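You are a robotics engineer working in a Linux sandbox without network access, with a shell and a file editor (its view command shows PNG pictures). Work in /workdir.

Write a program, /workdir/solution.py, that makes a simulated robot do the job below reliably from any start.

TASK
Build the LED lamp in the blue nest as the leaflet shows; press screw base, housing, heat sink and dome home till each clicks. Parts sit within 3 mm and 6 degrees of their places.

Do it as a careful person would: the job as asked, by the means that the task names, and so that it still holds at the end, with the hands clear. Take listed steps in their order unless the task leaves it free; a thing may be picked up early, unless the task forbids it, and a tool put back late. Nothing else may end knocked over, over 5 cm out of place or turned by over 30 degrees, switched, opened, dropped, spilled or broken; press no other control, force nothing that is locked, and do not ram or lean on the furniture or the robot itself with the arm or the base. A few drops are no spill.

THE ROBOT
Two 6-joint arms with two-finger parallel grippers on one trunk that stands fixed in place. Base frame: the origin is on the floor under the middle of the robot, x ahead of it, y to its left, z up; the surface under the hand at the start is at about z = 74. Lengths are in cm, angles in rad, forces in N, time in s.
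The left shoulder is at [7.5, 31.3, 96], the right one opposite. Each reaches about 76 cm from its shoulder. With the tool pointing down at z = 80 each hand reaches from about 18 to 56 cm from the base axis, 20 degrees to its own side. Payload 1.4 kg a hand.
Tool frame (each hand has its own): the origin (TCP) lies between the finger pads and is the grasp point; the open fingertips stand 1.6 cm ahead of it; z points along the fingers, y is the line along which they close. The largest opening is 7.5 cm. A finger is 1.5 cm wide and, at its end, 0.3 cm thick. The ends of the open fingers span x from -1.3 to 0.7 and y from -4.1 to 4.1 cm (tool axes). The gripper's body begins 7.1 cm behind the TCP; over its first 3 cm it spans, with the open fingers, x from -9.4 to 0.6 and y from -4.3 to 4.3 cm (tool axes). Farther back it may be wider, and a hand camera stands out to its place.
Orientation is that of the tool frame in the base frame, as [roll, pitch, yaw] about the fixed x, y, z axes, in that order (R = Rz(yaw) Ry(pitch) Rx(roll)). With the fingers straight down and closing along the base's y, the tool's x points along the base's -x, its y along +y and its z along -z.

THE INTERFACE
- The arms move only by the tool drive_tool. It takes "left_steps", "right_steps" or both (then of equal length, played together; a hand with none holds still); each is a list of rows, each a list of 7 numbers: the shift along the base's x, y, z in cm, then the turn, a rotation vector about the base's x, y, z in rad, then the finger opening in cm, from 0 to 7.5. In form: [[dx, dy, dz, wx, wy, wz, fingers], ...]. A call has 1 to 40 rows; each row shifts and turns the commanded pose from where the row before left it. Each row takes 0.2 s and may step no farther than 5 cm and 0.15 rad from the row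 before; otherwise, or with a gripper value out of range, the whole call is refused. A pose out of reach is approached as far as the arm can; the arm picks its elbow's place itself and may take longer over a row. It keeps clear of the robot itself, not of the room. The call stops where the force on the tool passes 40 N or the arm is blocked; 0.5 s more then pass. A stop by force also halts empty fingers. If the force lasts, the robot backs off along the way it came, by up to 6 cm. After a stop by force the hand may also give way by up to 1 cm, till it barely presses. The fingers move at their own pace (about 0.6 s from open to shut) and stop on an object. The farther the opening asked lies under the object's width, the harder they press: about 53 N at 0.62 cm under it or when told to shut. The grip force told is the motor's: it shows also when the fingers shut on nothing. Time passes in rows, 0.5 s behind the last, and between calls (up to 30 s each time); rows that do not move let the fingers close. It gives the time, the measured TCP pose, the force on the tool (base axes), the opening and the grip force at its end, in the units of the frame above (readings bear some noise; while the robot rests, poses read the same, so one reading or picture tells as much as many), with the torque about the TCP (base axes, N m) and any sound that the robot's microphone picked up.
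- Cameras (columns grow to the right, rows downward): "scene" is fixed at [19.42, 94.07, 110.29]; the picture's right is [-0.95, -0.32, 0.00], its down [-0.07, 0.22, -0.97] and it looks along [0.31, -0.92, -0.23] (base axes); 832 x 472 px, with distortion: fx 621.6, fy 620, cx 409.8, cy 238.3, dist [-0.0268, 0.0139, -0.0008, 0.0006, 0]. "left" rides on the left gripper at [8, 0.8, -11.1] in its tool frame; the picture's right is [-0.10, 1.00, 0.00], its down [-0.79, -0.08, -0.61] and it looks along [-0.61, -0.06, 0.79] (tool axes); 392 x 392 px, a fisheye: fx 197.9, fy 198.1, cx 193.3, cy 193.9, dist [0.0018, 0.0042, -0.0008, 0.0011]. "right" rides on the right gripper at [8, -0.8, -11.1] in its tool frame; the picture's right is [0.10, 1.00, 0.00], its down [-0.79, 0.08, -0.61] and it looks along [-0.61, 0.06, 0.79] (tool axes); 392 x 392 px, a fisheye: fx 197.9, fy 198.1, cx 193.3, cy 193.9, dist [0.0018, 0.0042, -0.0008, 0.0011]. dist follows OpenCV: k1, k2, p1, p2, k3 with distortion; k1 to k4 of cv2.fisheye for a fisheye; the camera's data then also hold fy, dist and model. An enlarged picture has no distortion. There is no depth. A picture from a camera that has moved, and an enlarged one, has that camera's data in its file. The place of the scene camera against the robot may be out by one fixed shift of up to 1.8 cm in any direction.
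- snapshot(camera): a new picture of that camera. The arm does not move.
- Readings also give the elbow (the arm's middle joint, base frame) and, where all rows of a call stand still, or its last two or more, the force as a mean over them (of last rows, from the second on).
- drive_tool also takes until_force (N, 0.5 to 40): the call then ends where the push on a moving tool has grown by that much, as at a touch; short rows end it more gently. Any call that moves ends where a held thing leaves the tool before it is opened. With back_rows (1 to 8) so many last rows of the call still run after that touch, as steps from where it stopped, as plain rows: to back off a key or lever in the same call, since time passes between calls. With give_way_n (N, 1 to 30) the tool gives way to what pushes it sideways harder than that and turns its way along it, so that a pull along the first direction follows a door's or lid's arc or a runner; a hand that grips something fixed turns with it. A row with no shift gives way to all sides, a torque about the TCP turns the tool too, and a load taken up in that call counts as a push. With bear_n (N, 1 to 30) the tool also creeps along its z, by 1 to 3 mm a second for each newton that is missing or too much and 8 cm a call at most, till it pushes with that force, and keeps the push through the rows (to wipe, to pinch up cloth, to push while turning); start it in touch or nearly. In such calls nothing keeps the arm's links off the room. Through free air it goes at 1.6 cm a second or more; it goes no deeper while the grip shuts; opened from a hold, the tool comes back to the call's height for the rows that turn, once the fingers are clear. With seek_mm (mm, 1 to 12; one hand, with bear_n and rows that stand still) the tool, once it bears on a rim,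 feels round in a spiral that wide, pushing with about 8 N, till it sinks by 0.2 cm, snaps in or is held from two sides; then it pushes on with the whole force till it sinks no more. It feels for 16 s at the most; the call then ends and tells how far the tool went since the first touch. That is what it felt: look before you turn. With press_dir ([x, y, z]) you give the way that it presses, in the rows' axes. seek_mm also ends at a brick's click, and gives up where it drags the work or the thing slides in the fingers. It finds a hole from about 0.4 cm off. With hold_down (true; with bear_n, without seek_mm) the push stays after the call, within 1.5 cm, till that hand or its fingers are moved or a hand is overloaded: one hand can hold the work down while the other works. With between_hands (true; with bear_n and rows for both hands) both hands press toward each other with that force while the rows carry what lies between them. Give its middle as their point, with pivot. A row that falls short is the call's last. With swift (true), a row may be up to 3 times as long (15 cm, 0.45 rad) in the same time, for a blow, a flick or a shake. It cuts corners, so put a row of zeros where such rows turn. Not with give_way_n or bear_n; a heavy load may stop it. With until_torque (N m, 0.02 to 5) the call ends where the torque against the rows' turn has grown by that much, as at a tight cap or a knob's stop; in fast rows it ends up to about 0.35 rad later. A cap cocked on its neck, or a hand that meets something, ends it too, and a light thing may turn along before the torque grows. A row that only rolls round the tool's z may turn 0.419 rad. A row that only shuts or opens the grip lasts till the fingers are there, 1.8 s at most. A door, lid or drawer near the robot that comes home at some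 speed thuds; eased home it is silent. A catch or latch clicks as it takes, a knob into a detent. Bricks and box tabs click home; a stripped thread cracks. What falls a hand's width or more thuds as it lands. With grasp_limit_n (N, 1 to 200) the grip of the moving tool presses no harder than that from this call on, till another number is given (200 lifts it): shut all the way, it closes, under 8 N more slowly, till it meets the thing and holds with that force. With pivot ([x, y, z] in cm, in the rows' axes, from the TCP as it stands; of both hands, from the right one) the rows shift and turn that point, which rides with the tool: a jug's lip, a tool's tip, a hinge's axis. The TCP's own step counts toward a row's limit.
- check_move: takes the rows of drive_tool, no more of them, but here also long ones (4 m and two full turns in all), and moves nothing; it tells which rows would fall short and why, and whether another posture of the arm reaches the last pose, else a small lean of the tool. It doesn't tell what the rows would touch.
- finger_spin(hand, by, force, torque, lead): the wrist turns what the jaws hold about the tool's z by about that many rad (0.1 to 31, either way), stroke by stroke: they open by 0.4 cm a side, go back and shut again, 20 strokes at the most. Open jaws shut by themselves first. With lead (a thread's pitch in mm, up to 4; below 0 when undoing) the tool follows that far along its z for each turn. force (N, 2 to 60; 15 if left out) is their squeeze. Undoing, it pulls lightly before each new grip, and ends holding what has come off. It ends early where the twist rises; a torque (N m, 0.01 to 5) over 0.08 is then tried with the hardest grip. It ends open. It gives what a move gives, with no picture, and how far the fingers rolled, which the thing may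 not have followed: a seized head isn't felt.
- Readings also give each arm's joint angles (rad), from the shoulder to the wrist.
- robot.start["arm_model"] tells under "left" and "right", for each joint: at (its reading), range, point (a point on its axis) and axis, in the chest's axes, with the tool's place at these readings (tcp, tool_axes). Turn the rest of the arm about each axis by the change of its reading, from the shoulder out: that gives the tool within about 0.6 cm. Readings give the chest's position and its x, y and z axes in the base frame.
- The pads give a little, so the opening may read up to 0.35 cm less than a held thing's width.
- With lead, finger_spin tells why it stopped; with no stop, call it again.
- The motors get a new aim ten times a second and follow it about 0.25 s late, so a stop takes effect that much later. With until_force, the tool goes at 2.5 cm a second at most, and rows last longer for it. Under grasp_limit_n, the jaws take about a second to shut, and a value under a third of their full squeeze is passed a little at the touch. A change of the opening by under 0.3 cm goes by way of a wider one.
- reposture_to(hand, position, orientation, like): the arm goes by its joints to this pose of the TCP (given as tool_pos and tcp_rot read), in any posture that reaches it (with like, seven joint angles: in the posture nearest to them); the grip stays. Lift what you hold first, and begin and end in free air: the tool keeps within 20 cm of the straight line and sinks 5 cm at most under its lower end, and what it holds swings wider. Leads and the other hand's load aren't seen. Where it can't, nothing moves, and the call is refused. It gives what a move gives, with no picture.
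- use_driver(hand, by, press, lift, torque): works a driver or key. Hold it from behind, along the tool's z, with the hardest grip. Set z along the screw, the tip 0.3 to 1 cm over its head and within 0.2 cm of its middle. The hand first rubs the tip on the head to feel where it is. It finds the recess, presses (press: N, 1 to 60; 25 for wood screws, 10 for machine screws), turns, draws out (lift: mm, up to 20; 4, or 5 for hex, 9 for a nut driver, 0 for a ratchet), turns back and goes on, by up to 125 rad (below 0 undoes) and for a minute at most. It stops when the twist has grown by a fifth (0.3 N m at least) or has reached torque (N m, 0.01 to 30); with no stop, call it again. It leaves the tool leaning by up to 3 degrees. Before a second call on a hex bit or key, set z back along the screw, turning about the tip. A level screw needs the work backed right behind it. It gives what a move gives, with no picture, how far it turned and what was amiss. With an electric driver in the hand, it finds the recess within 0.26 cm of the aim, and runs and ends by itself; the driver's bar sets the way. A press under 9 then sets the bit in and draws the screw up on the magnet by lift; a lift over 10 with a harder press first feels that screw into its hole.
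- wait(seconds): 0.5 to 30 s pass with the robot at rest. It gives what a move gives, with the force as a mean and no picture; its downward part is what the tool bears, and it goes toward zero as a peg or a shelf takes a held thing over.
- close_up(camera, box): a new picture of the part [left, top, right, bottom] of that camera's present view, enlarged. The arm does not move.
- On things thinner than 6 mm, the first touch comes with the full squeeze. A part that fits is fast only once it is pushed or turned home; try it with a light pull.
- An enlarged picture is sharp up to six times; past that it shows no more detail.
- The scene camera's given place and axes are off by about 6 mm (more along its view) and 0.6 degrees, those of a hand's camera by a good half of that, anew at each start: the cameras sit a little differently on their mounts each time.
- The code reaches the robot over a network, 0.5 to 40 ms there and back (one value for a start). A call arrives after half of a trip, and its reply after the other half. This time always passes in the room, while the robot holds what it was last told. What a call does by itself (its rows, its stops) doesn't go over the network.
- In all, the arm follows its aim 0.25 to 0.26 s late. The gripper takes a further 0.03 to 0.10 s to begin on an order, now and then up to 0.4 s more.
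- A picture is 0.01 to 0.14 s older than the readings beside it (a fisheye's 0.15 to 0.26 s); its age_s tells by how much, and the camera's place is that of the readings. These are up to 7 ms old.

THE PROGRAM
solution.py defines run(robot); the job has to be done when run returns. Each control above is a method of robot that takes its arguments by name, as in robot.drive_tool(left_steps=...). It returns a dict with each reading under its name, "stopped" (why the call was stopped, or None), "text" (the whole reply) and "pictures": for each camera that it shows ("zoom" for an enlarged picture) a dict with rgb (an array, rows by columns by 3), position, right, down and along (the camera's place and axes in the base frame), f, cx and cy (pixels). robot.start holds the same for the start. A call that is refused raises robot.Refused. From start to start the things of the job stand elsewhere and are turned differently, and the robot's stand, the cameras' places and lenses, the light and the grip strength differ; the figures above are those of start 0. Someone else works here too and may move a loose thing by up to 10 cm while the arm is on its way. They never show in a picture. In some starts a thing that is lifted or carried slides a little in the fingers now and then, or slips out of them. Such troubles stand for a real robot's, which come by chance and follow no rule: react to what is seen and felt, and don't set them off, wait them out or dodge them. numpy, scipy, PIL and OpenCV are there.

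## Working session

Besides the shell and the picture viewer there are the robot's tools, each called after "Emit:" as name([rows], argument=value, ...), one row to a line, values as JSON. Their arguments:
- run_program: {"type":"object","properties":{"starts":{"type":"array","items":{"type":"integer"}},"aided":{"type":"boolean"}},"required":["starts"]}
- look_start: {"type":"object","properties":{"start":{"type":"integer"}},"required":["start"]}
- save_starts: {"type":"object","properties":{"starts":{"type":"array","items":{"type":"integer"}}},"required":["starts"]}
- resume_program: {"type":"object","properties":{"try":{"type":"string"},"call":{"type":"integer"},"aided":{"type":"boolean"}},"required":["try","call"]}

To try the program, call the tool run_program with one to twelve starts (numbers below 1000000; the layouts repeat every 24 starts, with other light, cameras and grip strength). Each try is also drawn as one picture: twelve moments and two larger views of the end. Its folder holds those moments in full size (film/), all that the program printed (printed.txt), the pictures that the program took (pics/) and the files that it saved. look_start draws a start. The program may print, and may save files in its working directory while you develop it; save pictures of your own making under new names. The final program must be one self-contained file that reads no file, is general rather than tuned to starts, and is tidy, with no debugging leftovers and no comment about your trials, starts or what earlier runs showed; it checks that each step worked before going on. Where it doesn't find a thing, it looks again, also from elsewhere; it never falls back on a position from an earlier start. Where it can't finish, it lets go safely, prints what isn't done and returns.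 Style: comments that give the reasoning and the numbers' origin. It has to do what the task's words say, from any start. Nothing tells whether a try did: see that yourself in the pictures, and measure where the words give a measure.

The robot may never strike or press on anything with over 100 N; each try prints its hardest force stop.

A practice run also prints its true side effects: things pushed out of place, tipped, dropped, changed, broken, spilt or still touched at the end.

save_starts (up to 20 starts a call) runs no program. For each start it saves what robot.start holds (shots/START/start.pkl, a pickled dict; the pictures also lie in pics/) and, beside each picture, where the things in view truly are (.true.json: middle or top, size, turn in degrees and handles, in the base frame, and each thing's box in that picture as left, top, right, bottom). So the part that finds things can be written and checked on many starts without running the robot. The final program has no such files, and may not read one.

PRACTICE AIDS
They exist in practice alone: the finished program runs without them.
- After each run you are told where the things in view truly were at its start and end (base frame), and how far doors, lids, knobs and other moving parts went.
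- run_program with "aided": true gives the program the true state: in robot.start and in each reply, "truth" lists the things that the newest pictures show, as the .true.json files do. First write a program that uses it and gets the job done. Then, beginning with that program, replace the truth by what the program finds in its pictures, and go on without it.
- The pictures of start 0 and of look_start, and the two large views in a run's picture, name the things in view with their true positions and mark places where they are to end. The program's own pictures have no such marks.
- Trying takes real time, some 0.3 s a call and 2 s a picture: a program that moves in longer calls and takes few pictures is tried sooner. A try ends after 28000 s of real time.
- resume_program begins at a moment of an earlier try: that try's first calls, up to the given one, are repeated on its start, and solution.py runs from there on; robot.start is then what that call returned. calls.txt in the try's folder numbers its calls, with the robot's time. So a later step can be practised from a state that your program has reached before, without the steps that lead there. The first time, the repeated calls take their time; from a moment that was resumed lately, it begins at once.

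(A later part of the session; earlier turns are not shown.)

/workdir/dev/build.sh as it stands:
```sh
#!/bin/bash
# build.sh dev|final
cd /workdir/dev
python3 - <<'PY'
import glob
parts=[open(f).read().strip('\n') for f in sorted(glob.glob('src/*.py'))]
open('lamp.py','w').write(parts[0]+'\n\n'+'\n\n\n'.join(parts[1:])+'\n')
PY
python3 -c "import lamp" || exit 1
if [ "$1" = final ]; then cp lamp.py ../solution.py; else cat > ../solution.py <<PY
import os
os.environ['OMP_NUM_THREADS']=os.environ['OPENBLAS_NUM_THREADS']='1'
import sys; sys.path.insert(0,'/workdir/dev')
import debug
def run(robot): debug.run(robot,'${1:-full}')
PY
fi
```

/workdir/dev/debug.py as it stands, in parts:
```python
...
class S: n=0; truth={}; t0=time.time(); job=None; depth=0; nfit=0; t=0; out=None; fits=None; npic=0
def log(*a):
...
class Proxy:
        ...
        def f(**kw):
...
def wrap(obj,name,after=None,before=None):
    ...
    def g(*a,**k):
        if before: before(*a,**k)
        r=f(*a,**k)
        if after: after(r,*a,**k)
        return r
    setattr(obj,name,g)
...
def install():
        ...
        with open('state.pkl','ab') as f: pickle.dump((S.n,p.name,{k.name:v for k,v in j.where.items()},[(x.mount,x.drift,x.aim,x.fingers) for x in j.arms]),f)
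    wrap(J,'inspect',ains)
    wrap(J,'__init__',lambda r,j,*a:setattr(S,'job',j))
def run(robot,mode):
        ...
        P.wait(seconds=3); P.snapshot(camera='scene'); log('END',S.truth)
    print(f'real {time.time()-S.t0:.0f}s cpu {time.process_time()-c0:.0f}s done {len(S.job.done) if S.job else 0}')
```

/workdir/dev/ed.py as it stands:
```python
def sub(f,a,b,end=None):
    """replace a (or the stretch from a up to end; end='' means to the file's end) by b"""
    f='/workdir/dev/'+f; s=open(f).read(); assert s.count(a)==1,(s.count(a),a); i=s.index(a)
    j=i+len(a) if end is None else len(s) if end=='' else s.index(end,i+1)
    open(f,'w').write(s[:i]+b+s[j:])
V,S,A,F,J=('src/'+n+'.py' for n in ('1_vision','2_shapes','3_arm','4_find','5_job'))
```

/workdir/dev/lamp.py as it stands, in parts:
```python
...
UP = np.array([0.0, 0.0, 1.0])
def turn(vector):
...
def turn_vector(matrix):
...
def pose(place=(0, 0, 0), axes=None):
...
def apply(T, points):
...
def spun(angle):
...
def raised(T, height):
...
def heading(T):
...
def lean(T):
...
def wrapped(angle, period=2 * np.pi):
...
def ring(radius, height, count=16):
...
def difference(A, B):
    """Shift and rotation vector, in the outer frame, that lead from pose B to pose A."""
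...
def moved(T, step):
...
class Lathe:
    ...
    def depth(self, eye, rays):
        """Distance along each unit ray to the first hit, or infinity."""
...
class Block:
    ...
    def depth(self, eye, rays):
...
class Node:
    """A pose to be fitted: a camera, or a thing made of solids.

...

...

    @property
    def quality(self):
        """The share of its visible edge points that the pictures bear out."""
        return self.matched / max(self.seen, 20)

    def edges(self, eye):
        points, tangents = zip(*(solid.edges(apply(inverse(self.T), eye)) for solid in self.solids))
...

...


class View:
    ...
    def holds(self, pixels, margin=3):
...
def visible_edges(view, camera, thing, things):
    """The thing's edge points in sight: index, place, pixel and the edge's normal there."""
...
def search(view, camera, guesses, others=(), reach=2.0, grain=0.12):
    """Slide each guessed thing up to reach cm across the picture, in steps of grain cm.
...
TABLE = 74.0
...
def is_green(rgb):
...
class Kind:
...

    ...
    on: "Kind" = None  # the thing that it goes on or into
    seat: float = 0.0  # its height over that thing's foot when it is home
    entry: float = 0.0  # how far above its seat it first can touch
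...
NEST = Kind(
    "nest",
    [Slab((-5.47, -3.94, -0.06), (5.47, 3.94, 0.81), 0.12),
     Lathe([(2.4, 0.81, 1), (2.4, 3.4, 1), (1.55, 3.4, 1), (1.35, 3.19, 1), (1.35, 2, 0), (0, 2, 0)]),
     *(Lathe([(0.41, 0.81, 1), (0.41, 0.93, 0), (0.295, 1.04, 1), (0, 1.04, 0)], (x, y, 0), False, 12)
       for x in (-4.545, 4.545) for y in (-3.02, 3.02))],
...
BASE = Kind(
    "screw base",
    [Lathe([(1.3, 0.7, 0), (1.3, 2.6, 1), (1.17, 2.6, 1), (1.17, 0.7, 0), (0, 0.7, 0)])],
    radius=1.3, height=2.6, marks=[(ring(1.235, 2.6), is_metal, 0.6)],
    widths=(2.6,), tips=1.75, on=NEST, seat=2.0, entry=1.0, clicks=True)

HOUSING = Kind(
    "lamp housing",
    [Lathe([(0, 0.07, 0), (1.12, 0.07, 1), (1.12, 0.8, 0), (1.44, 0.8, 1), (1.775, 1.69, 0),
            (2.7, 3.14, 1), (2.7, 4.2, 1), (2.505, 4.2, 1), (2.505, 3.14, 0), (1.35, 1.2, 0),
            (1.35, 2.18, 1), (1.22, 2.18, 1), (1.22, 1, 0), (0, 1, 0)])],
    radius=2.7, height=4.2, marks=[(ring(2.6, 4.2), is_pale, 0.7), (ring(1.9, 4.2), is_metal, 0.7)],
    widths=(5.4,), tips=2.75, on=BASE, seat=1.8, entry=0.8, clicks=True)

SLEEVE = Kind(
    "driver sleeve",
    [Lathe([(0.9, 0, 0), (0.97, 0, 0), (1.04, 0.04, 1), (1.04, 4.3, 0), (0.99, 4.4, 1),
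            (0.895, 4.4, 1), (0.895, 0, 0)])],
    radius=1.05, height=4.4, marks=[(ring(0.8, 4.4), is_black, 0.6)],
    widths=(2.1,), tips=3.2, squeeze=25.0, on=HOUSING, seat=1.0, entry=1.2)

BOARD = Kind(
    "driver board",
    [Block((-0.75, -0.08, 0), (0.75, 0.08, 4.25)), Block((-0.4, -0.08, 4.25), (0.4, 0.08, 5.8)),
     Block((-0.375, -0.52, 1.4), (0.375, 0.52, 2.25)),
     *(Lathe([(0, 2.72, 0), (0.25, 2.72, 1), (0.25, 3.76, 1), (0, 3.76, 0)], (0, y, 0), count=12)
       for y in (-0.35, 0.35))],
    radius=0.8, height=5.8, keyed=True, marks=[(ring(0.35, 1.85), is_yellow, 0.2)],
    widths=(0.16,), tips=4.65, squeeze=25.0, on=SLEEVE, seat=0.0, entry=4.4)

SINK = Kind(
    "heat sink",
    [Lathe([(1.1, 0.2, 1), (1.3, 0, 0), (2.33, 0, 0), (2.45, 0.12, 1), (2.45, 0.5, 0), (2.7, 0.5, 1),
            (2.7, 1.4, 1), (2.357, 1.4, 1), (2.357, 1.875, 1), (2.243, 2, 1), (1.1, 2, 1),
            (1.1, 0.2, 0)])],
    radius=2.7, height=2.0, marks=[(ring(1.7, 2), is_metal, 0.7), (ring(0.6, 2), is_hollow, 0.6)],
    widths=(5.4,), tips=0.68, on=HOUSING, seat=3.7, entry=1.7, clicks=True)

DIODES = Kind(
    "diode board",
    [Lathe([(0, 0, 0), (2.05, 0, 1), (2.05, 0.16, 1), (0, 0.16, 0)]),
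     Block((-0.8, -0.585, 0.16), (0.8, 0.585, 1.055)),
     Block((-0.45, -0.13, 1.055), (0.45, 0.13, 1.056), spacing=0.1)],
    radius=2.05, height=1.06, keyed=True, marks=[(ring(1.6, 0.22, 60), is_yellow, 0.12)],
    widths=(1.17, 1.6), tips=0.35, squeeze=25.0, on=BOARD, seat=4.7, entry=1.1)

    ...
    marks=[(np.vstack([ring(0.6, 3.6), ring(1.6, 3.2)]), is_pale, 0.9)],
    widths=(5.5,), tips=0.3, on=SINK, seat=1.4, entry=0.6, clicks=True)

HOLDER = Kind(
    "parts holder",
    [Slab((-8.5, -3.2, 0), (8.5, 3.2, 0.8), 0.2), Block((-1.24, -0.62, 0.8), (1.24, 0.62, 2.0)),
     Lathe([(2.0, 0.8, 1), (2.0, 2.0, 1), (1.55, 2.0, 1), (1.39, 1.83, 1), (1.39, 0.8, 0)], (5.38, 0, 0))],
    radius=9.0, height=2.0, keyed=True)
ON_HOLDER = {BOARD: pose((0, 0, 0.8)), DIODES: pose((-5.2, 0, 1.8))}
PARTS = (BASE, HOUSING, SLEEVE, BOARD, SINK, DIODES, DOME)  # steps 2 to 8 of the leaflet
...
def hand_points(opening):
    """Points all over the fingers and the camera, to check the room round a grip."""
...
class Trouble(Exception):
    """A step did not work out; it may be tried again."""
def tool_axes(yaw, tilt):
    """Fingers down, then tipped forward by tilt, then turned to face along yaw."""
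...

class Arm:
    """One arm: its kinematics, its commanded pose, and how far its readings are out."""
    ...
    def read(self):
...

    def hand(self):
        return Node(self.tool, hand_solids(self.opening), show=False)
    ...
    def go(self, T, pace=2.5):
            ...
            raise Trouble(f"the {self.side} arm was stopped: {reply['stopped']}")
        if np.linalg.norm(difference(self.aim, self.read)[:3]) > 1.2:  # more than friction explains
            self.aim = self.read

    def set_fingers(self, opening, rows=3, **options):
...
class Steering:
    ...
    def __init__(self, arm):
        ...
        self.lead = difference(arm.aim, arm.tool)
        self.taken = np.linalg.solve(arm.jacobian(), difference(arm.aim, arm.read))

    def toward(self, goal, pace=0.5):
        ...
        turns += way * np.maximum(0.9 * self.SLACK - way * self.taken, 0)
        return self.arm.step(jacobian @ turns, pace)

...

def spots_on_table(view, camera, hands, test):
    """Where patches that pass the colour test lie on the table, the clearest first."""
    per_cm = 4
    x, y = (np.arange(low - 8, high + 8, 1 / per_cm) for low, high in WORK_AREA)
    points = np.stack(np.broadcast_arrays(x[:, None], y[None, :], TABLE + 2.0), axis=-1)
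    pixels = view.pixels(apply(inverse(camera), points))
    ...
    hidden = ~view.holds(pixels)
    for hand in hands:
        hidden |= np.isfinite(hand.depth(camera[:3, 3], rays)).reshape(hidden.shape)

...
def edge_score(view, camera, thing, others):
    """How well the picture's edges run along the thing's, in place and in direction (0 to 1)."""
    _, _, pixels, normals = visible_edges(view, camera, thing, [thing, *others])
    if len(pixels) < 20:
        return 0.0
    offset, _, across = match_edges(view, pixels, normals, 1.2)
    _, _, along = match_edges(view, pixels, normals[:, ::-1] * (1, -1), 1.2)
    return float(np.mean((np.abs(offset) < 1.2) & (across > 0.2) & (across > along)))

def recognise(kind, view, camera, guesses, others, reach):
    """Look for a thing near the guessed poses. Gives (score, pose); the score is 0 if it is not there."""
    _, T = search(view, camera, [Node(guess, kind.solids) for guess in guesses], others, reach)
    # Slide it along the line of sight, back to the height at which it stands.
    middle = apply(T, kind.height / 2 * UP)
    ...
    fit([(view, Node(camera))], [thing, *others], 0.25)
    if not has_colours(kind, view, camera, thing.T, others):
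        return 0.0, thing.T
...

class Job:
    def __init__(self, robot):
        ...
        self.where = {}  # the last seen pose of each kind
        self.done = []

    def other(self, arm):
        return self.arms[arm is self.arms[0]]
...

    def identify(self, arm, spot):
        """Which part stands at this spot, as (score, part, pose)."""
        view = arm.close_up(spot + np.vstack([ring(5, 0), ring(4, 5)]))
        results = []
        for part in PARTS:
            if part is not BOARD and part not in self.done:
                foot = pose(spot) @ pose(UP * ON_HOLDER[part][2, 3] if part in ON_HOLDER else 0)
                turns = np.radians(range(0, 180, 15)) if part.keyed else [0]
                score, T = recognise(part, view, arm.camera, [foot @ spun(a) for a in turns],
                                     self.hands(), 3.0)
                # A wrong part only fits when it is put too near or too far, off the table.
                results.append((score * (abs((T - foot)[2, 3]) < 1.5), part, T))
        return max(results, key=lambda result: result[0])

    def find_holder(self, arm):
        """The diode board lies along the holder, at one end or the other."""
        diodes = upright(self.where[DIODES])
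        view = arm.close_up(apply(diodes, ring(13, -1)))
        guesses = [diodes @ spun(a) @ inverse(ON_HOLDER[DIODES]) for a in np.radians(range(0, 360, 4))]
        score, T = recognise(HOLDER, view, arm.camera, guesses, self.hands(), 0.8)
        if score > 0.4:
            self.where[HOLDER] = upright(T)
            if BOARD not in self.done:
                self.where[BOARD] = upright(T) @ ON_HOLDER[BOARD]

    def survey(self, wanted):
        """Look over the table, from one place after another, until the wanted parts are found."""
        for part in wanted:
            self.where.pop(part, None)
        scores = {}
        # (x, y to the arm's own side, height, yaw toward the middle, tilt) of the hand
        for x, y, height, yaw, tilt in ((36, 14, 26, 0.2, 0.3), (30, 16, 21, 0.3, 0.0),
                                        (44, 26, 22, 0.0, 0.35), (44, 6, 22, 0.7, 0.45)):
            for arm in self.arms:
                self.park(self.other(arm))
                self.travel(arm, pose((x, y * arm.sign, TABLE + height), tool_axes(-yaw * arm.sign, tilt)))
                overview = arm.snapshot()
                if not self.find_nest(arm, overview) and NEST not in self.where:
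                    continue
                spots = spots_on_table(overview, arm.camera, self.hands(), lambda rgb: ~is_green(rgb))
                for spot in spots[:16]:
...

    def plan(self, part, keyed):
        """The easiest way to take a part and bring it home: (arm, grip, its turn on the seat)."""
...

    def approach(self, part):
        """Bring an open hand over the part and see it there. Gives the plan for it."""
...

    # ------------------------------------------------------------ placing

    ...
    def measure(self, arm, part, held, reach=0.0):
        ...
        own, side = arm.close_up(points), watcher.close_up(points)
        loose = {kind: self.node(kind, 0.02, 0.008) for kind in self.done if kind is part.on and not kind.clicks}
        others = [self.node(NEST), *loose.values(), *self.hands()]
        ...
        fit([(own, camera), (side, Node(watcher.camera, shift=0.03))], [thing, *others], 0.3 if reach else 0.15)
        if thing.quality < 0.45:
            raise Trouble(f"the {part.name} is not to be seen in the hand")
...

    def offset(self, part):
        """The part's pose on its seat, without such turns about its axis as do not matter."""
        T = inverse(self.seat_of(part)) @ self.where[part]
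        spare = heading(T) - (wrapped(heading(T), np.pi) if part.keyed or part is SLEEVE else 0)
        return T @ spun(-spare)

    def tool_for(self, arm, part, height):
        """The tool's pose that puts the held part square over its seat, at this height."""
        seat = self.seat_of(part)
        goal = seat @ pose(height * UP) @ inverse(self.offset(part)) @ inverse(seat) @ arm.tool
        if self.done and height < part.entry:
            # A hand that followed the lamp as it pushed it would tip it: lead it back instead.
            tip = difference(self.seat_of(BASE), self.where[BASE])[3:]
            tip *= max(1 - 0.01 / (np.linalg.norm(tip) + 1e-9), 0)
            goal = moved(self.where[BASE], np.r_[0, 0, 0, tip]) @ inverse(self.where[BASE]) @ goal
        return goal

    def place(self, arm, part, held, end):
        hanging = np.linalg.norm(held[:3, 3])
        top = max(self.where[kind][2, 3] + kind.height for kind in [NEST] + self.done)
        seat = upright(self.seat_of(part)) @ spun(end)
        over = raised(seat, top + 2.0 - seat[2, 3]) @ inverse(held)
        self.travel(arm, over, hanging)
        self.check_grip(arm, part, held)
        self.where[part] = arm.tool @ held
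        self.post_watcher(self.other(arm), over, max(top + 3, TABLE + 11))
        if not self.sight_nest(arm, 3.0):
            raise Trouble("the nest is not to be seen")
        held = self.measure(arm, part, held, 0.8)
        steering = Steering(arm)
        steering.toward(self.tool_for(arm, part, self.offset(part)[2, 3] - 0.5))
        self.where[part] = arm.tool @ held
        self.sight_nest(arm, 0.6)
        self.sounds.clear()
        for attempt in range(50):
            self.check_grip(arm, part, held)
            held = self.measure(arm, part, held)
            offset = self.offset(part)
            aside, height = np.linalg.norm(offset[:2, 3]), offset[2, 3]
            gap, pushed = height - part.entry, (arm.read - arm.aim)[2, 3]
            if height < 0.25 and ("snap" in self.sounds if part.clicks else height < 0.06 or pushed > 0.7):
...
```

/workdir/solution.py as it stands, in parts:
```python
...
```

```bash
cd /workdir/dev; cp -r src src_015; python3 - <<'E'
from ed import *
# ---- finding
sub(F,'def spots_on_table(view, camera, hands, test):','def spots_on_table(view, camera, known, test):')
sub(F,'''lie on the table, the clearest first."""''','''lie on the table, the clearest first.

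    What the known things hide is left out.
    """''')
sub(F,'''    for hand in hands:
        hidden |= np.isfinite(hand.depth(camera[:3, 3], rays)).reshape(hidden.shape)''','''    for thing in known:
        hidden |= np.isfinite(thing.depth(camera[:3, 3], rays)).reshape(hidden.shape)''')
sub(F,'''    """Look for a thing near the guessed poses. Gives (score, pose); the score is 0 if it is not there."""
    _, T = search(view, camera, [Node(guess, kind.solids) for guess in guesses], others, reach)''','''    """Look for a thing near the guessed poses. Gives (score, pose); the score is 0 if it is not there."""
    grain = max(0.12, kind.radius / 40)
    _, T = search(view, camera, [Node(guess, kind.solids) for guess in guesses], others, reach, grain)''')
sub(F,'''    if not has_colours(kind, view, camera, thing.T, others):''','''    if reach > 1 and not has_colours(kind, view, camera, thing.T, others):''')
sub(F,'''    _, _, pixels, normals = visible_edges(view, camera, thing, [thing, *others])
    if len(pixels) < 20:
        return 0.0
''','''    _, _, pixels, normals = visible_edges(view, camera, thing, [thing, *others])
    if len(pixels) < 20:
        return 0.0
    near = max(1.2, 0.035 * view.focal[0] / np.linalg.norm((thing.T - camera)[:3, 3]))
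''')
sub(F,"(np.abs(offset) < 1.2) & (across","(np.abs(offset) < near) & (across")
sub(S,"radius=1.3, height=2.6, marks=[(ring(1.235, 2.6), is_metal, 0.6)],","""radius=1.3, height=2.6,
    # Green around it tells it from the like rings in the housing and on the holder.
    marks=[(ring(1.235, 2.6), is_metal, 0.6), (ring(1.75, 2.6), is_green, 0.2)],""")
sub(S,"radius=9.0, height=2.0, keyed=True)","""radius=9.0, height=2.0, keyed=True,
    marks=[([(x, y, 0.8) for x in range(-7, 8, 2) for y in (-2.6, 2.6)], is_pale, 0.6),
           ([(x, y, 0.4) for x in range(-7, 8, 2) for y in (-4.2, 4.2)], is_green, 0.35)])""")
sub(S,"    seat: float = 0.0  # its height over that thing's foot when it is home","    seat: float = 0.0  # its height over the nest's foot when it is home")
for a,b in (("on=BASE, seat=1.8","on=BASE, seat=3.8"),("on=HOUSING, seat=1.0","on=HOUSING, seat=4.8"),("on=SLEEVE, seat=0.0","on=SLEEVE, seat=4.8"),("on=HOUSING, seat=3.7","on=HOUSING, seat=7.5"),("on=BOARD, seat=4.7","on=BOARD, seat=9.5"),("on=SINK, seat=1.4","on=SINK, seat=8.9")): sub(S,a,b)
# ---- arm
sub(A,'''    def hand(self):''','''    @property
    def lead(self):
        """How far the command lies beyond the tool: each cm presses with about 4 N."""
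        return difference(self.aim, self.read)

    def hand(self):''')
sub(A,'''        if np.linalg.norm(difference(self.aim, self.read)[:3]) > 1.2:  # more than friction explains
            self.aim = self.read
''','''        if np.linalg.norm(self.lead[:3]) > 1.2:  # more than friction explains
            self.aim = self.read

    def relax(self, lift=0.0):
        """Take the command back to the tool, so that nothing springs away when it comes free."""
        self.step(beyond(-self.lead, 0.15, 0.01) + np.r_[lift * UP, 0, 0, 0], 0.5)
''')
sub(A,'''class Arm:''','''def beyond(step, shift, angle):
    """What of a step lies outside these bounds."""
    bounds = np.repeat([shift, angle], 3)
    return step - np.clip(step, -bounds, bounds)


class Arm:''')
sub(A,"np.linalg.solve(arm.jacobian(), difference(arm.aim, arm.read))","np.linalg.solve(arm.jacobian(), arm.lead)")
sub(A,'''        return self.arm.step(jacobian @ turns, pace)''','''        # Friction alone takes up to 0.5 cm sideways; more would only wind up against a wall.
        wound = beyond(self.arm.lead, 0.5, 0.05) * (1, 1, 0, 1, 1, 1)
        self.arm.step(jacobian @ turns - wound, pace)''')
# ---- job
sub(J,'''        self.done = []
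''','''        self.done = []
        self.loose = set()  # parts whose catch was heard to let go again
''')
sub(J,'    def identify(self, arm, spot):','''    def identify(self, arm, spot):
        """Which part stands at this spot, as (score, part, pose)."""
        view = arm.close_up(spot + np.vstack([ring(5, 0), ring(4, 5)]))
        results = []
        for part in PARTS:
            if part is not BOARD and part not in self.done:
                rise = ON_HOLDER[part][2, 3] if part in ON_HOLDER else 0
                turns = np.radians(range(0, 180, 15)) if part.keyed else [0]
                guesses = [pose(spot + rise * UP) @ spun(a) for a in turns]
                score, T = recognise(part, view, arm.camera, guesses, self.hands(), 3.0)
                # A wrong part only fits when it is put too near or too far, off the table.
                results.append((score * (-1.5 < T[2, 3] - TABLE < rise + 1.5), part, T))
        return max(results, key=lambda result: result[0])

    def find_holder(self, arm, spot):
        """Whether the holder lies at this spot. The driver board is too thin to be found without it."""
        view = arm.close_up(spot + ring(14, 1))
        guesses = [pose(spot) @ spun(a) for a in np.radians(range(0, 360, 4))]
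        score, T = recognise(HOLDER, view, arm.camera, guesses, self.hands(), 7.0)
        if score > 0.55:
            self.where[HOLDER] = upright(T)
            self.where[BOARD] = upright(T) @ ON_HOLDER[BOARD]
        return score > 0.55

    def look_round(self, arm, scores):
        """Take a closer look at each patch on the table that no known thing explains."""
        overview = arm.snapshot()
        if not self.find_nest(arm, overview) and NEST not in self.where:
            return
        tried = []
        while len(tried) < 16:
            known = [self.node(kind) for kind in scores if scores[kind] > 0.75]
            spots = spots_on_table(overview, arm.camera, self.hands() + known, lambda rgb: ~is_green(rgb))
            spots = [spot for spot in spots if all(np.linalg.norm(spot - old) > 2.5 for old in tried)]
            if not spots:
                return
            tried.append(spots[0])
            score, part, T = self.identify(arm, spots[0])
            if score > scores.get(part, 0.6):
                scores[part], self.where[part] = score, T
            if (score < 0.6 or part is DIODES) and BOARD not in scores and self.find_holder(arm, spots[0]):
                scores[BOARD] = 1.0
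            if BOARD in scores and DIODES in scores:
                scores[HOLDER] = 1.0

    def survey(self, wanted):
        """Look over the table, from one place after another, until the wanted parts are found."""
        for part in wanted:
            self.where.pop(part, None)
        scores = dict.fromkeys([NEST, *self.done], 1.0)
        # (x, y to the arm's own side, height, yaw toward the middle, tilt) of the hand
        for x, y, height, yaw, tilt in ((36, 14, 26, 0.2, 0.3), (30, 16, 21, 0.3, 0.0),
                                        (44, 26, 22, 0.0, 0.35), (44, 6, 22, 0.7, 0.45)):
            for arm in self.arms:
                self.park(self.other(arm))
                self.travel(arm, pose((x, y * arm.sign, TABLE + height), tool_axes(-yaw * arm.sign, tilt)))
                self.look_round(arm, scores)
                if all(part in self.where for part in wanted):
                    return

    def sight_part(self, arm, part, reach):
        """See where a part stands, from close by. Gives the picture."""
        expected = self.where[part]
        view = arm.close_up(apply(expected, part.bounds(reach)))
        others = self.hands()
        if part is BOARD:
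            others.append(Node(expected @ inverse(ON_HOLDER[BOARD]), HOLDER.solids, show=False))
        score, self.where[part] = recognise(part, view, arm.camera, [expected], others, reach)
        if score < 0.45:
            del self.where[part]
            raise Trouble(f"the {part.name} is not where it was seen")
        return view

    def follow(self, arm, part):
        """Sight a part that stands still: what seems its shift is the arm's error."""
        before = self.where[part]
        self.sight_part(arm, part, 0.8)
        arm.drift[:3] -= (self.where[part] - before)[:3, 3]
        self.where[part] = pose(before[:3, 3], self.where[part][:3, :3])

    def read_ribs(self):
        """Turn the sleeve's frame to its slot. Seen along the slot, the ribs hardly show."""
        arm, grip, _ = self.plan(SLEEVE, keyed=False)
        evidence = np.zeros(len(RIB_TURNS))
        for twist in (0, 0.7, -0.7, 0.35, -0.35):
            over = raised(upright(self.where[SLEEVE]) @ spun(twist) @ grip, 6.2)
            if twist and not (arm.reaches(over) and self.room(apply(over, hand_points(7.5)), SLEEVE) > 1):
                continue
            self.hover(arm, SLEEVE, over)
            view = self.sight_part(arm, SLEEVE, 0.5)
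            evidence += rib_evidence(view, arm.camera, self.where[SLEEVE], self.hands())
            best = RIB_TURNS[evidence.argmax()]
            rivals = evidence[np.abs(wrapped(RIB_TURNS - best, np.pi)) > 0.25]
            if evidence.max() > 1.5 * rivals.max() + 0.08:
                break
        self.where[SLEEVE] = self.where[SLEEVE] @ spun(wrapped(best, np.pi))

    # ------------------------------------------------------------ picking

    def seat_of(self, part):
        """Where a part belongs: on the lamp's axis, turned like the thing that it goes into."""
        foot = NEST if part is BASE else BASE
        turned = heading(inverse(self.where[foot]) @ self.where[part.on])
        return self.where[foot] @ pose((part.seat - foot.seat) * UP) @ spun(turned)

''',end='    def plan(self')
sub(J,'    def approach(self, part):','''    def hover(self, arm, part, over):
        self.park(self.other(arm))
        if arm.opening < 7:
            arm.set_fingers(7.5)
        self.travel(arm, over)
        self.sight_part(arm, part, 3.0)

    def reach_round(self, arm, part, grip, look):
        """Steer the open fingers down round a part; look(arm, part) sees it anew."""
        steering = Steering(arm)
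        error = difference(arm.tool, upright(self.where[part]) @ grip)
        height = part.height - part.tips + 0.7 if error[2] > 1 else 0.0
        for attempt in range(18):
            steering.toward(raised(upright(self.where[part]) @ grip, height), 0.8)
            look(arm, part)
            error = difference(arm.tool, upright(self.where[part]) @ grip)
            aside = np.linalg.norm(error[:2])
            if aside < 0.1 + 0.01 * attempt and abs(error[2]) < 0.1 + 0.005 * attempt:
                return
            if aside < 0.35:
                height = 0.0 if error[2] < 0.7 else 0.35
        raise Trouble(f"the fingers do not come to the {part.name}")

    def take(self, arm, part, grip, look):
        """Shut the fingers on a part, again if they sit badly. Gives its pose in the hand."""
        width = part.width(grip)
        for attempt in range(3):
            arm.set_fingers(width + (1.2 if part is DIODES else 1.6))
            self.reach_round(arm, part, grip, look)
            arm.set_fingers(max(width - 0.7, 0), rows=6, grasp_limit_n=part.squeeze)
            arm.set_fingers(0, rows=1)
            look(arm, part)
            error = difference(arm.tool, upright(self.where[part]) @ grip)
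            held = inverse(arm.tool) @ self.where[part]
            # Fingertips 0.25 cm too low would land on the lamp before the part is home.
            if holds(arm, part, held) and np.linalg.norm(error[:2]) < 0.4 and abs(error[2]) < 0.22 + 0.08 * attempt:
                return held
        raise Trouble(f"the fingers get no good hold of the {part.name}")

    def pick(self, part):
        if part not in self.where:
            self.survey([part])
        if part not in self.where:
            raise Trouble(f"the {part.name} is nowhere to be seen")
        if part is SLEEVE:
            self.read_ribs()
        arm, grip, end = self.plan(part, keyed=part.keyed or part is SLEEVE)
        self.hover(arm, part, raised(upright(self.where[part]) @ grip, part.height - part.tips + 2.5))
        held = self.take(arm, part, grip, self.follow)
        arm.go(raised(arm.tool, 2.5), 0.5)
        self.check_grip(arm, part, held)
        return arm, held, end

    def check_grip(self, arm, part, held):
        if not holds(arm, part, held):
            del self.where[part]
            raise Trouble(f"the {part.name} is not in the fingers")

''',end='    # ------------------------------------------------------------ placing')
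sub(J,'''class Job:''','''def holds(arm, part, held):
    # The pads give, so the opening reads up to 0.35 cm under the width.
    return -0.45 < arm.opening - part.width(inverse(held)) < 0.25


class Job:''')
sub(J,'''        loose = {kind: self.node(kind, 0.02, 0.008) for kind in self.done if kind is part.on and not kind.clicks}''',
'''        play = 0.08 if reach else 0.02
        loose = {kind: self.node(kind, play, 0.3 * play) for kind in self.done if not kind.clicks}''')
sub(J,"if thing.quality < 0.45:","if thing.quality < 0.35:")
sub(J,'    def offset(self, part):','''    def offset(self, part):
        """The part's pose on its seat, without such turns about its axis as do not matter."""
        T = inverse(self.seat_of(part)) @ self.where[part]
        spare = heading(T) - (wrapped(heading(T), np.pi) if part.keyed or part is SLEEVE else 0)
        return T @ spun(-spare)

    def way_in(self, part):
        """Where over its seat a part should be: off the axis while it has a loose thing to enter."""
        if self.offset(part)[2, 3] < part.entry - 0.5:
            return np.zeros(2)
        return apply(inverse(self.seat_of(part)) @ self.where[part.on], part.on.height * UP)[:2]

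    def tool_for(self, arm, part, height):
        """The tool's pose that puts the held part square over its seat, at this height."""
        seat = self.seat_of(part)
        goal = seat @ pose((*self.way_in(part), height)) @ inverse(seat @ self.offset(part)) @ arm.tool
        if self.done and height < part.entry:
            # A hand that followed the lamp as it pushed it would tip it: lead it back instead.
            tip = difference(self.seat_of(BASE), self.where[BASE])[3:]
            tip *= max(1 - 0.01 / (np.linalg.norm(tip) + 1e-9), 0)
            goal = moved(self.where[BASE], np.r_[0, 0, 0, tip]) @ inverse(self.where[BASE]) @ goal
        return goal

    def carry(self, arm, part, held, end):
        """Bring a part over the lamp and the other hand's camera beside it."""
        top = max(self.where[kind][2, 3] + kind.height for kind in [NEST] + self.done)
        seat = upright(self.seat_of(part)) @ spun(end)
        over = raised(seat, top + 2.0 - seat[2, 3]) @ inverse(held)
        self.travel(arm, over, hanging=np.linalg.norm(held[:3, 3]))
        self.check_grip(arm, part, held)
        self.where[part] = arm.tool @ held
        self.post_watcher(self.other(arm), over, max(top + 3, TABLE + 11))
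        if not self.sight_nest(arm, 3.0):
            raise Trouble("the nest is not to be seen")
        held = self.measure(arm, part, held, 0.8)
        Steering(arm).toward(self.tool_for(arm, part, self.offset(part)[2, 3] - 0.3))
        self.where[part] = arm.tool @ held
        self.sight_nest(arm, 0.6)
        return held

    def insert(self, arm, part, held):
        """Lower a part into its seat, a look after each step. Tells whether it came home."""
        steering, catches = Steering(arm), 0
        self.listen()
        for attempt in range(70):
            self.check_grip(arm, part, held)
            held = self.measure(arm, part, held)
            offset = self.offset(part)
            aside, height = np.linalg.norm(offset[:2, 3] - self.way_in(part)), offset[2, 3]
            gap, pushed = height - part.entry, -arm.lead[2]
            if (self.listen(part) and height < 0.25) if part.clicks else height < 0.15:
                return True
            # The catches take 2 to 4 N; from about 11 N on the lamp tips in the nest.
            if pushed > (2.2 if part.clicks and height < 0.3 else 1.2):
                catches += 1
                if catches > 1 and gap < -0.3:  # it will stay there for a new grip
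                    return False
                arm.relax(lift=0.6)
                steering = Steering(arm)
                continue
            if gap < -0.2:
                goal = max(height - 0.6, -0.25 if part.clicks else 0.03)
            elif gap < 0.45 and aside < (0.11 if gap > 0.1 else 0.15):
                goal = height - 0.3
            else:
                goal = min(height, part.entry + max(0.25, 2 * aside, 0.35 * gap))
            steering.toward(self.tool_for(arm, part, goal), pace=0.25)
        raise Trouble(f"the {part.name} does not go in")

    def listen(self, part=None):
        """Whether this part has clicked since the last time. Notes catches that let go."""
        sounds, self.sounds[:] = list(self.sounds), []
        if "snap" in sounds:
            self.loose.discard(part)
        if "pop" in sounds:
            # The nest's catch is by far the weakest: 1 N against the lamp's side undoes it.
            self.loose.add(part if part and BASE in self.loose else BASE)
        return "snap" in sounds

    def release(self, arm, part):
        arm.relax()
        arm.set_fingers(arm.opening + 1.6, rows=5)
        arm.go(raised(arm.tool, part.height - part.tips + 2.0), 0.8)
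        arm.set_fingers(7.5)
        self.listen(part)

    def watch(self, arm, part):
        """See a part that rests on the lamp with both cameras."""
        self.measure(arm, part, inverse(arm.tool) @ self.where[part], 0.4)

    def sits_right(self, arm, part):
        self.sight_nest(arm, 0.8)
        self.watch(arm, part)
        offset = self.offset(part)
        # A little inside the task's 3 mm and 6 degrees, for what the cameras may be out.
        return (np.linalg.norm(offset[:3, 3]) < 0.25 and part not in self.loose
                and np.linalg.norm(turn_vector(offset[:3, :3])) < np.radians(5))

    def add(self, part):
        """Fetch a part and seat it. Where it does not sit right, grip it anew and go on."""
        arm, held, end = self.pick(part)
        held = self.carry(arm, part, held, end)
        for attempt in range(4):
            if attempt:
                grip = inverse(upright(self.where[part])) @ arm.tool
                grip = grip_on(part, heading(grip) + np.pi, np.pi - lean(grip))
                held = self.take(arm, part, grip, self.watch)
            home = self.insert(arm, part, held)
            self.release(arm, part)
            if self.sits_right(arm, part) and (home or not part.clicks):
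                break
        else:
            raise Trouble(f"the {part.name} does not sit right")
        if part.clicks:
            self.where[part] = self.seat_of(part)
        self.done.append(part)

    def press_base(self, height):
        """Click the base home under the lamp. Its catch answers only to a push on the base itself,
        so two shut hands pinch it, at this height between nest and housing, and bear down."""
        def fingertips_at(arm, radius, level):
            axes = turn((-0.85 * arm.sign, 0, 0)) @ tool_axes(0, 0)
            tip = self.where[NEST][:3, 3] + (0, arm.sign * radius, level)
            return pose(tip - axes @ (0.05, 0, 1.55), axes)

        for arm in self.arms:
            self.park(arm)
        for arm in self.arms:
            self.travel(arm, fingertips_at(arm, 9, 12))
            if not self.sight_nest(arm, 3.0):
                raise Trouble("the nest is not to be seen")
            arm.set_fingers(0)
            arm.go(fingertips_at(arm, 5, 6.5))
            steering = Steering(arm)
            for radius in (3.5, 2.5, 2.0, *[1.75] * 6):  # they touch at 1.5
                goal = fingertips_at(arm, radius, height + 0.6 * (radius - 1.75))
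                if not self.sight_nest(arm, 1.0):
                    raise Trouble("the nest is not to be seen")
                if np.abs(difference(goal, arm.tool)).max() < 0.12 and radius < 2:
                    break
                steering.toward(goal)
        for inward, down in [(0.15, 0)] * 4 + [(0.06, 0.25)] * 6:
            for arm in self.arms:
                arm.step(np.array([0, -arm.sign * inward, -down, 0, 0, 0]))
            if self.listen(BASE):
                break
        for arm in self.arms:
            arm.relax()
        for arm in self.arms:
            arm.go(fingertips_at(arm, 4, 5), 0.5)
            arm.go(fingertips_at(arm, 9, 12))
            arm.set_fingers(7.5)
        self.listen()

    def build(self):
        for arm in self.arms:
            self.calibrate_mount(arm)
        self.survey(PARTS)
        for part in PARTS:
            for attempt in range(3):
                try:
                    self.add(part)
                    break
                except Trouble as trouble:
                    if "not where" not in str(trouble):
                        raise
        for height in (4.05, 3.85, 4.25):
            if BASE in self.loose:
                self.press_base(height)
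        for arm in self.arms:
            self.park(arm)


def run(robot):
    Job(robot).build()
''',end='')
s=open('debug.py').read()
s=s.replace("wrap(J,'inspect',ains)","wrap(J,'sits_right',ains)\n    wrap(J,'press_base',lambda r,j,h:log('PRESSED',h,[k.name for k in j.loose]),lambda j,h:log('PRESS',h))\n    wrap(J,'take',lambda r,j,a,p,g,l:log('TOOK',p.name,difference(a.tool,upright(j.where[p])@g)[:3],a.opening))\n    wrap(J,'reach_round',lambda r,j,a,p,g,l:log('ROUND',p.name,difference(a.tool,upright(j.where[p])@g)[:3]))")
s=s.replace("done {len(S.job.done) if S.job else 0}')","done {len(S.job.done) if S.job else 0} loose {[k.name for k in S.job.loose] if S.job else 0}')")
open('debug.py','w').write(s)
E
./build.sh full; cat > thold.py <<'E'
from show import *
import time
for s in range(12):
  for n,call,shots,things,a,tr in records(f'15.{s}'):
    if len(things[0].solids)==3 and isinstance(things[0].solids[0],Slab):
        v,c=shots[0]; fill(f'15.{s}',v); T0=things[0].T; spot=apply(T0,(-5.5,0.5,0))*(1,1,0)+74*UP; t=time.time()
        sc,T=recognise(HOLDER,v,c.T,[pose(spot)@spun(a) for a in np.radians(range(0,360,4))],things[1:],7.)
        print(s,f'{sc:.2f}',difference(T,T0)[[0,1,2,5]],f'{time.time()-t:.1f}s'); break
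E
OMP_NUM_THREADS=1 python3 thold.py
```

```text
0 0.76 [ 0.03  0.01 -0.04  0.  ] 0.5s
1 0.73 [ 0.01 -0.   -0.01  0.  ] 0.5s
2 0.77 [ 0.01  0.   -0.01  0.  ] 0.5s
3 0.76 [-0.01  0.    0.01  0.  ] 0.5s
4 0.75 [ 0.01  0.01 -0.02  0.  ] 0.5s
5 0.75 [ 0.34 -0.   -0.5  -0.01] 0.5s
6 0.80 [ 0.12  0.06 -0.13 -0.02] 0.5s
7 0.77 [-0.01  0.    0.    0.  ] 0.5s
8 0.79 [ 0.01  0.   -0.01  0.  ] 0.5s
9 0.69 [ 0.02 -0.01 -0.03 -0.  ] 0.5s
10 0.67 [ 0.02  0.   -0.03  0.  ] 0.4s
11 0.52 [-0.2   0.53 -0.49 -0.  ] 0.4s
```

```bash
cd /workdir/dev; python3 - <<'E'
from ed import *
sub(J,'''        if "snap" in sounds:
            self.loose.discard(part)''','''        for sound in sounds:
            if sound == "snap":
                self.loose.discard(part)
            elif sound == "pop":
                # The nest's catch is by far the weakest: 1 N against the lamp's side undoes it.
                self.loose.add(part if part and BASE in self.loose else BASE)
''',end='        return "snap" in sounds')
E
./build.sh full
```

```text
(no output)
```

Emit:
run_program(starts=[24,25,26,27,28,29,32,34], aided=true)

```text
start 24: the program ran to its end; ended at 19 s after 20 calls; force stops 0; side effects: none; picture: runs/019_start24/film.png
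truly, at the start (base frame, cm): driver sleeve middle [56.1, 6.1, 76.2], turned -142.0 degrees; driver board middle [52.2, 27.2, 77.7], turned -110.0 degrees; diode board middle [53.9, 32.1, 76.3], turned -110.0 degrees; screw base middle [32.2, 14.1, 75.3], turned 134.0 degrees; lamp housing middle [46.1, 13.4, 76.1], turned 85.0 degrees; heat sink middle [37.6, -4.6, 75.0], turned -111.0 degrees; diffuser dome middle [44.8, -16.3, 75.9], turned -89.0 degrees; parts holder middle [52.2, 27.2, 75.0], turned -110.0 degrees
truly, at the end (base frame, cm): driver sleeve middle [56.1, 6.1, 76.2], turned -142.0 degrees; driver board middle [52.2, 27.2, 77.7], turned -110.0 degrees; diode board middle [53.9, 32.1, 76.3], turned -110.0 degrees; screw base middle [32.2, 14.1, 75.3], turned 134.0 degrees; lamp housing middle [46.1, 13.4, 76.1], turned 85.0 degrees; heat sink middle [37.6, -4.6, 75.0], turned -111.0 degrees; diffuser dome middle [44.8, -16.3, 75.9], turned -89.0 degrees; parts holder middle [52.2, 27.2, 75.0], turned -110.0 degrees; leaflet middle [75.1, 10.3, 87.3], turned -105.0 degrees
TypeError: install.<locals>.<lambda>() got an unexpected keyword argument 'keyed'
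real 37s cpu 5s done 0 loose []

start 25: the program ran to its end; ended at 19 s after 23 calls; force stops 0; side effects: none; picture: runs/019_start25/film.png
truly, at the start (base frame, cm): driver sleeve middle [33.8, -28.3, 76.2], turned -19.0 degrees; driver board middle [48.8, 15.6, 77.7], turned -103.0 degrees; diode board middle [49.9, 20.7, 76.3], turned -103.0 degrees; screw base middle [26.4, 16.2, 75.3], turned 82.0 degrees; lamp housing middle [47.0, -25.2, 76.1], turned 115.0 degrees; heat sink middle [33.7, 2.6, 75.0], turned -5.0 degrees; diffuser dome middle [26.7, -9.1, 75.9], turned -170.0 degrees; parts holder middle [48.8, 15.6, 75.0], turned -103.0 degrees
truly, at the end (base frame, cm): driver sleeve middle [33.8, -28.3, 76.2], turned -19.0 degrees; driver board middle [48.8, 15.6, 77.7], turned -103.0 degrees; diode board middle [49.9, 20.7, 76.3], turned -103.0 degrees; screw base middle [26.4, 16.2, 75.3], turned 82.0 degrees; lamp housing middle [47.0, -25.2, 76.1], turned 115.0 degrees; heat sink middle [33.7, 2.6, 75.0], turned -5.0 degrees; diffuser dome middle [26.7, -9.1, 75.9], turned -170.0 degrees; parts holder middle [48.8, 15.6, 75.0], turned -103.0 degrees; leaflet middle [69.2, -6.5, 87.3], turned -98.0 degrees
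TypeError: install.<locals>.<lambda>() got an unexpected keyword argument 'keyed'
real 37s cpu 7s done 0 loose []

start 26: the program ran to its end; ended at 19 s after 20 calls; force stops 0; side effects: none; picture: runs/019_start26/film.png
truly, at the start (base frame, cm): driver sleeve middle [58.6, 6.5, 76.2], turned 54.0 degrees; driver board middle [49.7, 23.1, 77.7], turned -98.0 degrees; diode board middle [50.4, 28.2, 76.3], turned -98.0 degrees; screw base middle [40.1, -7.2, 75.3], turned 163.0 degrees; lamp housing middle [46.1, -15.8, 76.1], turned 50.0 degrees; heat sink middle [31.4, -3.4, 75.0], turned 56.0 degrees; diffuser dome middle [37.8, 8.3, 75.9], turned -123.0 degrees
truly, at the end (base frame, cm): driver sleeve middle [58.6, 6.5, 76.2], turned 54.0 degrees; driver board middle [49.7, 23.1, 77.7], turned -98.0 degrees; diode board middle [50.4, 28.2, 76.3], turned -98.0 degrees; screw base middle [40.1, -7.2, 75.3], turned 163.0 degrees; lamp housing middle [46.1, -15.8, 76.1], turned 50.0 degrees; heat sink middle [31.4, -3.4, 75.0], turned 56.0 degrees; diffuser dome middle [37.8, 8.3, 75.9], turned -123.0 degrees; parts holder middle [49.7, 23.1, 75.0], turned -98.0 degrees
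TypeError: install.<locals>.<lambda>() got an unexpected keyword argument 'keyed'
real 31s cpu 5s done 0 loose []

start 27: the program ran to its end; ended at 19 s after 22 calls; force stops 0; side effects: none; picture: runs/019_start27/film.png
truly, at the start (base frame, cm): driver sleeve middle [29.4, -26.7, 76.2], turned 151.0 degrees; driver board middle [53.2, 12.6, 77.7], turned -123.0 degrees; diode board middle [56.0, 17.0, 76.3], turned -123.0 degrees; screw base middle [42.0, 8.7, 75.3], turned 168.0 degrees; lamp housing middle [45.4, -18.2, 76.1], turned 97.0 degrees; heat sink middle [36.6, -14.7, 75.0], turned 82.0 degrees; diffuser dome middle [53.7, -23.1, 75.9], turned 177.0 degrees; parts holder middle [53.2, 12.6, 75.0], turned -123.0 degrees
truly, at the end (base frame, cm): driver sleeve middle [29.4, -26.7, 76.2], turned 151.0 degrees; driver board middle [53.2, 12.6, 77.7], turned -123.0 degrees; diode board middle [56.0, 17.0, 76.3], turned -123.0 degrees; screw base middle [42.0, 8.7, 75.3], turned 168.0 degrees; lamp housing middle [45.4, -18.2, 76.1], turned 97.0 degrees; heat sink middle [36.6, -14.7, 75.0], turned 82.0 degrees; diffuser dome middle [53.7, -23.1, 75.9], turned 177.0 degrees; parts holder middle [53.2, 12.6, 75.0], turned -123.0 degrees
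TypeError: install.<locals>.<lambda>() got an unexpected keyword argument 'keyed'
real 39s cpu 7s done 0 loose []

start 28: the program ran to its end; ended at 17 s after 19 calls; force stops 0; side effects: none; picture: runs/019_start28/film.png
truly, at the start (base frame, cm): driver sleeve middle [52.2, -5.6, 76.2], turned -127.0 degrees; driver board middle [45.6, 32.3, 77.7], turned -101.0 degrees; diode board middle [46.6, 37.4, 76.3], turned -101.0 degrees; screw base middle [64.2, 6.4, 75.3], turned -175.0 degrees; lamp housing middle [40.6, 12.1, 76.1], turned 91.0 degrees; heat sink middle [38.6, -13.6, 75.0], turned 59.0 degrees; diffuser dome middle [57.7, 6.1, 75.9], turned 18.0 degrees; parts holder middle [45.6, 32.3, 75.0], turned -101.0 degrees
truly, at the end (base frame, cm): driver sleeve middle [52.2, -5.6, 76.2], turned -127.0 degrees; driver board middle [45.6, 32.3, 77.7], turned -101.0 degrees; diode board middle [46.6, 37.4, 76.3], turned -101.0 degrees; screw base middle [64.2, 6.4, 75.3], turned -175.0 degrees; lamp housing middle [40.6, 12.1, 76.1], turned 91.0 degrees; heat sink middle [38.6, -13.6, 75.0], turned 59.0 degrees; diffuser dome middle [57.7, 6.1, 75.9], turned 18.0 degrees; parts holder middle [45.6, 32.3, 75.0], turned -101.0 degrees
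TypeError: install.<locals>.<lambda>() got an unexpected keyword argument 'keyed'
real 31s cpu 5s done 0 loose []

start 29: the program ran to its end; ended at 18 s after 21 calls; force stops 0; side effects: none; picture: runs/019_start29/film.png
truly, at the start (base frame, cm): driver sleeve middle [57.8, 4.6, 76.2], turned 119.0 degrees; driver board middle [49.2, 25.3, 77.7], turned -99.0 degrees; diode board middle [50.1, 30.5, 76.3], turned -99.0 degrees; screw base middle [31.0, 2.5, 75.3], turned 7.0 degrees; lamp housing middle [46.6, -9.8, 76.1], turned 3.0 degrees; heat sink middle [30.4, -8.6, 75.0], turned 0.0 degrees; diffuser dome middle [34.4, 9.5, 75.9], turned 63.0 degrees; parts holder middle [49.2, 25.3, 75.0], turned -99.0 degrees
truly, at the end (base frame, cm): driver sleeve middle [57.8, 4.6, 76.2], turned 119.0 degrees; driver board middle [49.2, 25.3, 77.7], turned -99.0 degrees; diode board middle [50.1, 30.5, 76.3], turned -99.0 degrees; screw base middle [31.0, 2.5, 75.3], turned 7.0 degrees; lamp housing middle [46.6, -9.8, 76.1], turned 3.0 degrees; heat sink middle [30.4, -8.6, 75.0], turned 0.0 degrees; diffuser dome middle [34.4, 9.5, 75.9], turned 63.0 degrees; parts holder middle [49.2, 25.3, 75.0], turned -99.0 degrees
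TypeError: install.<locals>.<lambda>() got an unexpected keyword argument 'keyed'
real 36s cpu 6s done 0 loose []

start 32: the program ran to its end; ended at 17 s after 20 calls; force stops 0; side effects: none; picture: runs/019_start32/film.png
truly, at the start (base frame, cm): driver sleeve middle [55.2, 3.8, 76.2], turned -13.0 degrees; driver board middle [49.0, 24.4, 77.7], turned -90.0 degrees; diode board middle [49.0, 29.6, 76.3], turned -90.0 degrees; screw base middle [56.4, 24.3, 75.3], turned 88.0 degrees; lamp housing middle [34.6, -8.5, 76.1], turned 50.0 degrees; heat sink middle [54.0, -17.3, 75.0], turned -99.0 degrees; diffuser dome middle [47.6, -8.5, 75.9], turned 100.0 degrees; parts holder middle [49.0, 24.4, 75.0], turned -90.0 degrees
truly, at the end (base frame, cm): driver sleeve middle [55.2, 3.8, 76.2], turned -13.0 degrees; driver board middle [49.0, 24.4, 77.7], turned -90.0 degrees; diode board middle [49.0, 29.6, 76.3], turned -90.0 degrees; screw base middle [56.4, 24.3, 75.3], turned 88.0 degrees; lamp housing middle [34.6, -8.5, 76.1], turned 50.0 degrees; heat sink middle [54.0, -17.3, 75.0], turned -99.0 degrees; diffuser dome middle [47.6, -8.5, 75.9], turned 100.0 degrees; parts holder middle [49.0, 24.4, 75.0], turned -90.0 degrees; leaflet middle [76.9, 6.0, 87.3], turned -77.0 degrees
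TypeError: install.<locals>.<lambda>() got an unexpected keyword argument 'keyed'
real 34s cpu 5s done 0 loose []

start 34: the program ran to its end; ended at 18 s after 20 calls; force stops 0; side effects: none; picture: runs/019_start34/film.png
truly, at the start (base frame, cm): driver sleeve middle [45.5, -9.9, 76.2], turned 47.0 degrees; driver board middle [43.7, 21.7, 77.7], turned -119.0 degrees; diode board middle [46.2, 26.3, 76.3], turned -119.0 degrees; screw base middle [63.1, 7.5, 75.3], turned -155.0 degrees; lamp housing middle [63.2, -1.8, 76.1], turned 23.0 degrees; heat sink middle [34.4, -18.7, 75.0], turned -59.0 degrees; diffuser dome middle [44.3, -17.4, 75.9], turned 97.0 degrees; parts holder middle [43.7, 21.7, 75.0], turned -119.0 degrees
truly, at the end (base frame, cm): driver sleeve middle [45.5, -9.9, 76.2], turned 47.0 degrees; driver board middle [43.7, 21.7, 77.7], turned -119.0 degrees; diode board middle [46.2, 26.3, 76.3], turned -119.0 degrees; screw base middle [63.1, 7.5, 75.3], turned -155.0 degrees; lamp housing middle [63.2, -1.8, 76.1], turned 23.0 degrees; heat sink middle [34.4, -18.7, 75.0], turned -59.0 degrees; diffuser dome middle [44.3, -17.4, 75.9], turned 97.0 degrees; parts holder middle [43.7, 21.7, 75.0], turned -119.0 degrees
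TypeError: install.<locals>.<lambda>() got an unexpected keyword argument 'keyed'
real 35s cpu 6s done 0 loose []
```

```bash
cd /workdir/dev; python3 - <<'E'
s=open('debug.py').read()
s=s.replace('''        if before: before(*a,**k)
        r=f(*a,**k)
        if after: after(r,*a,**k)
''','''        try:
            if before: before(*a)
        except Exception as e: log('LOGGER',name,repr(e))
        r=f(*a,**k)
        try:
            if after: after(r,*a)
        except Exception as e: log('LOGGER',name,repr(e))
''')
open('debug.py','w').write(s)
E
./build.sh full; python3 -m pyflakes lamp.py 2>&1 | head; grep -E "identify|holder" ../runs/019_start24/log.txt | cut -c1-100; rm -rf ../runs/019_*
```

```text
python3.13: No module named pyflakes
[8 10s] identify [36.50 -3.50] 0.90 heat sink [36.66 -3.83 74.48] TRUE [37.6, -4.6] z74.0 tilt0 yaw-
[9 10s] identify [ 42.75 -15.75] 1.00 diffuser dome [ 43.19 -16.14  74.17] TRUE [44.8, -16.3] z74.0 
[10 10s] identify [47.50 13.75] 0.91 lamp housing [46.40 13.56 74.35] TRUE [46.1, 13.4] z74.0 tilt0 
[11 10s] identify [54.75 31.75] 0.83 diode board [55.49 31.74 76.11] TRUE [53.9, 32.1] z75.8 tilt0 y
[12 10s] holder parho:0.74/74.4 [53.19 26.83 74.45] lean[0.00 0.00] yaw-112.7 TRUE [52.2, 27.2] z74.
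[13 10s] identify [32.75 15.00] 0.98 screw base [32.56 15.17 74.48] TRUE [32.2, 14.1] z74.0 tilt0 ya
[14 10s] identify [57.00  5.00] 0.79 driver sleeve [56.44  5.37 73.72] TRUE [56.1, 6.1] z74.0 tilt0 
[15 10s] identify [58.50 -6.75] 0.27 diffuser dome [63.41 -6.42 74.03]  f46 scrba:0.21/73.9 lamho:0.
[20 19s] END {'driver sleeve': {'name': 'driver sleeve', 'centre': [56.1, 6.1, 76.2], 'size': [2.1, 
```

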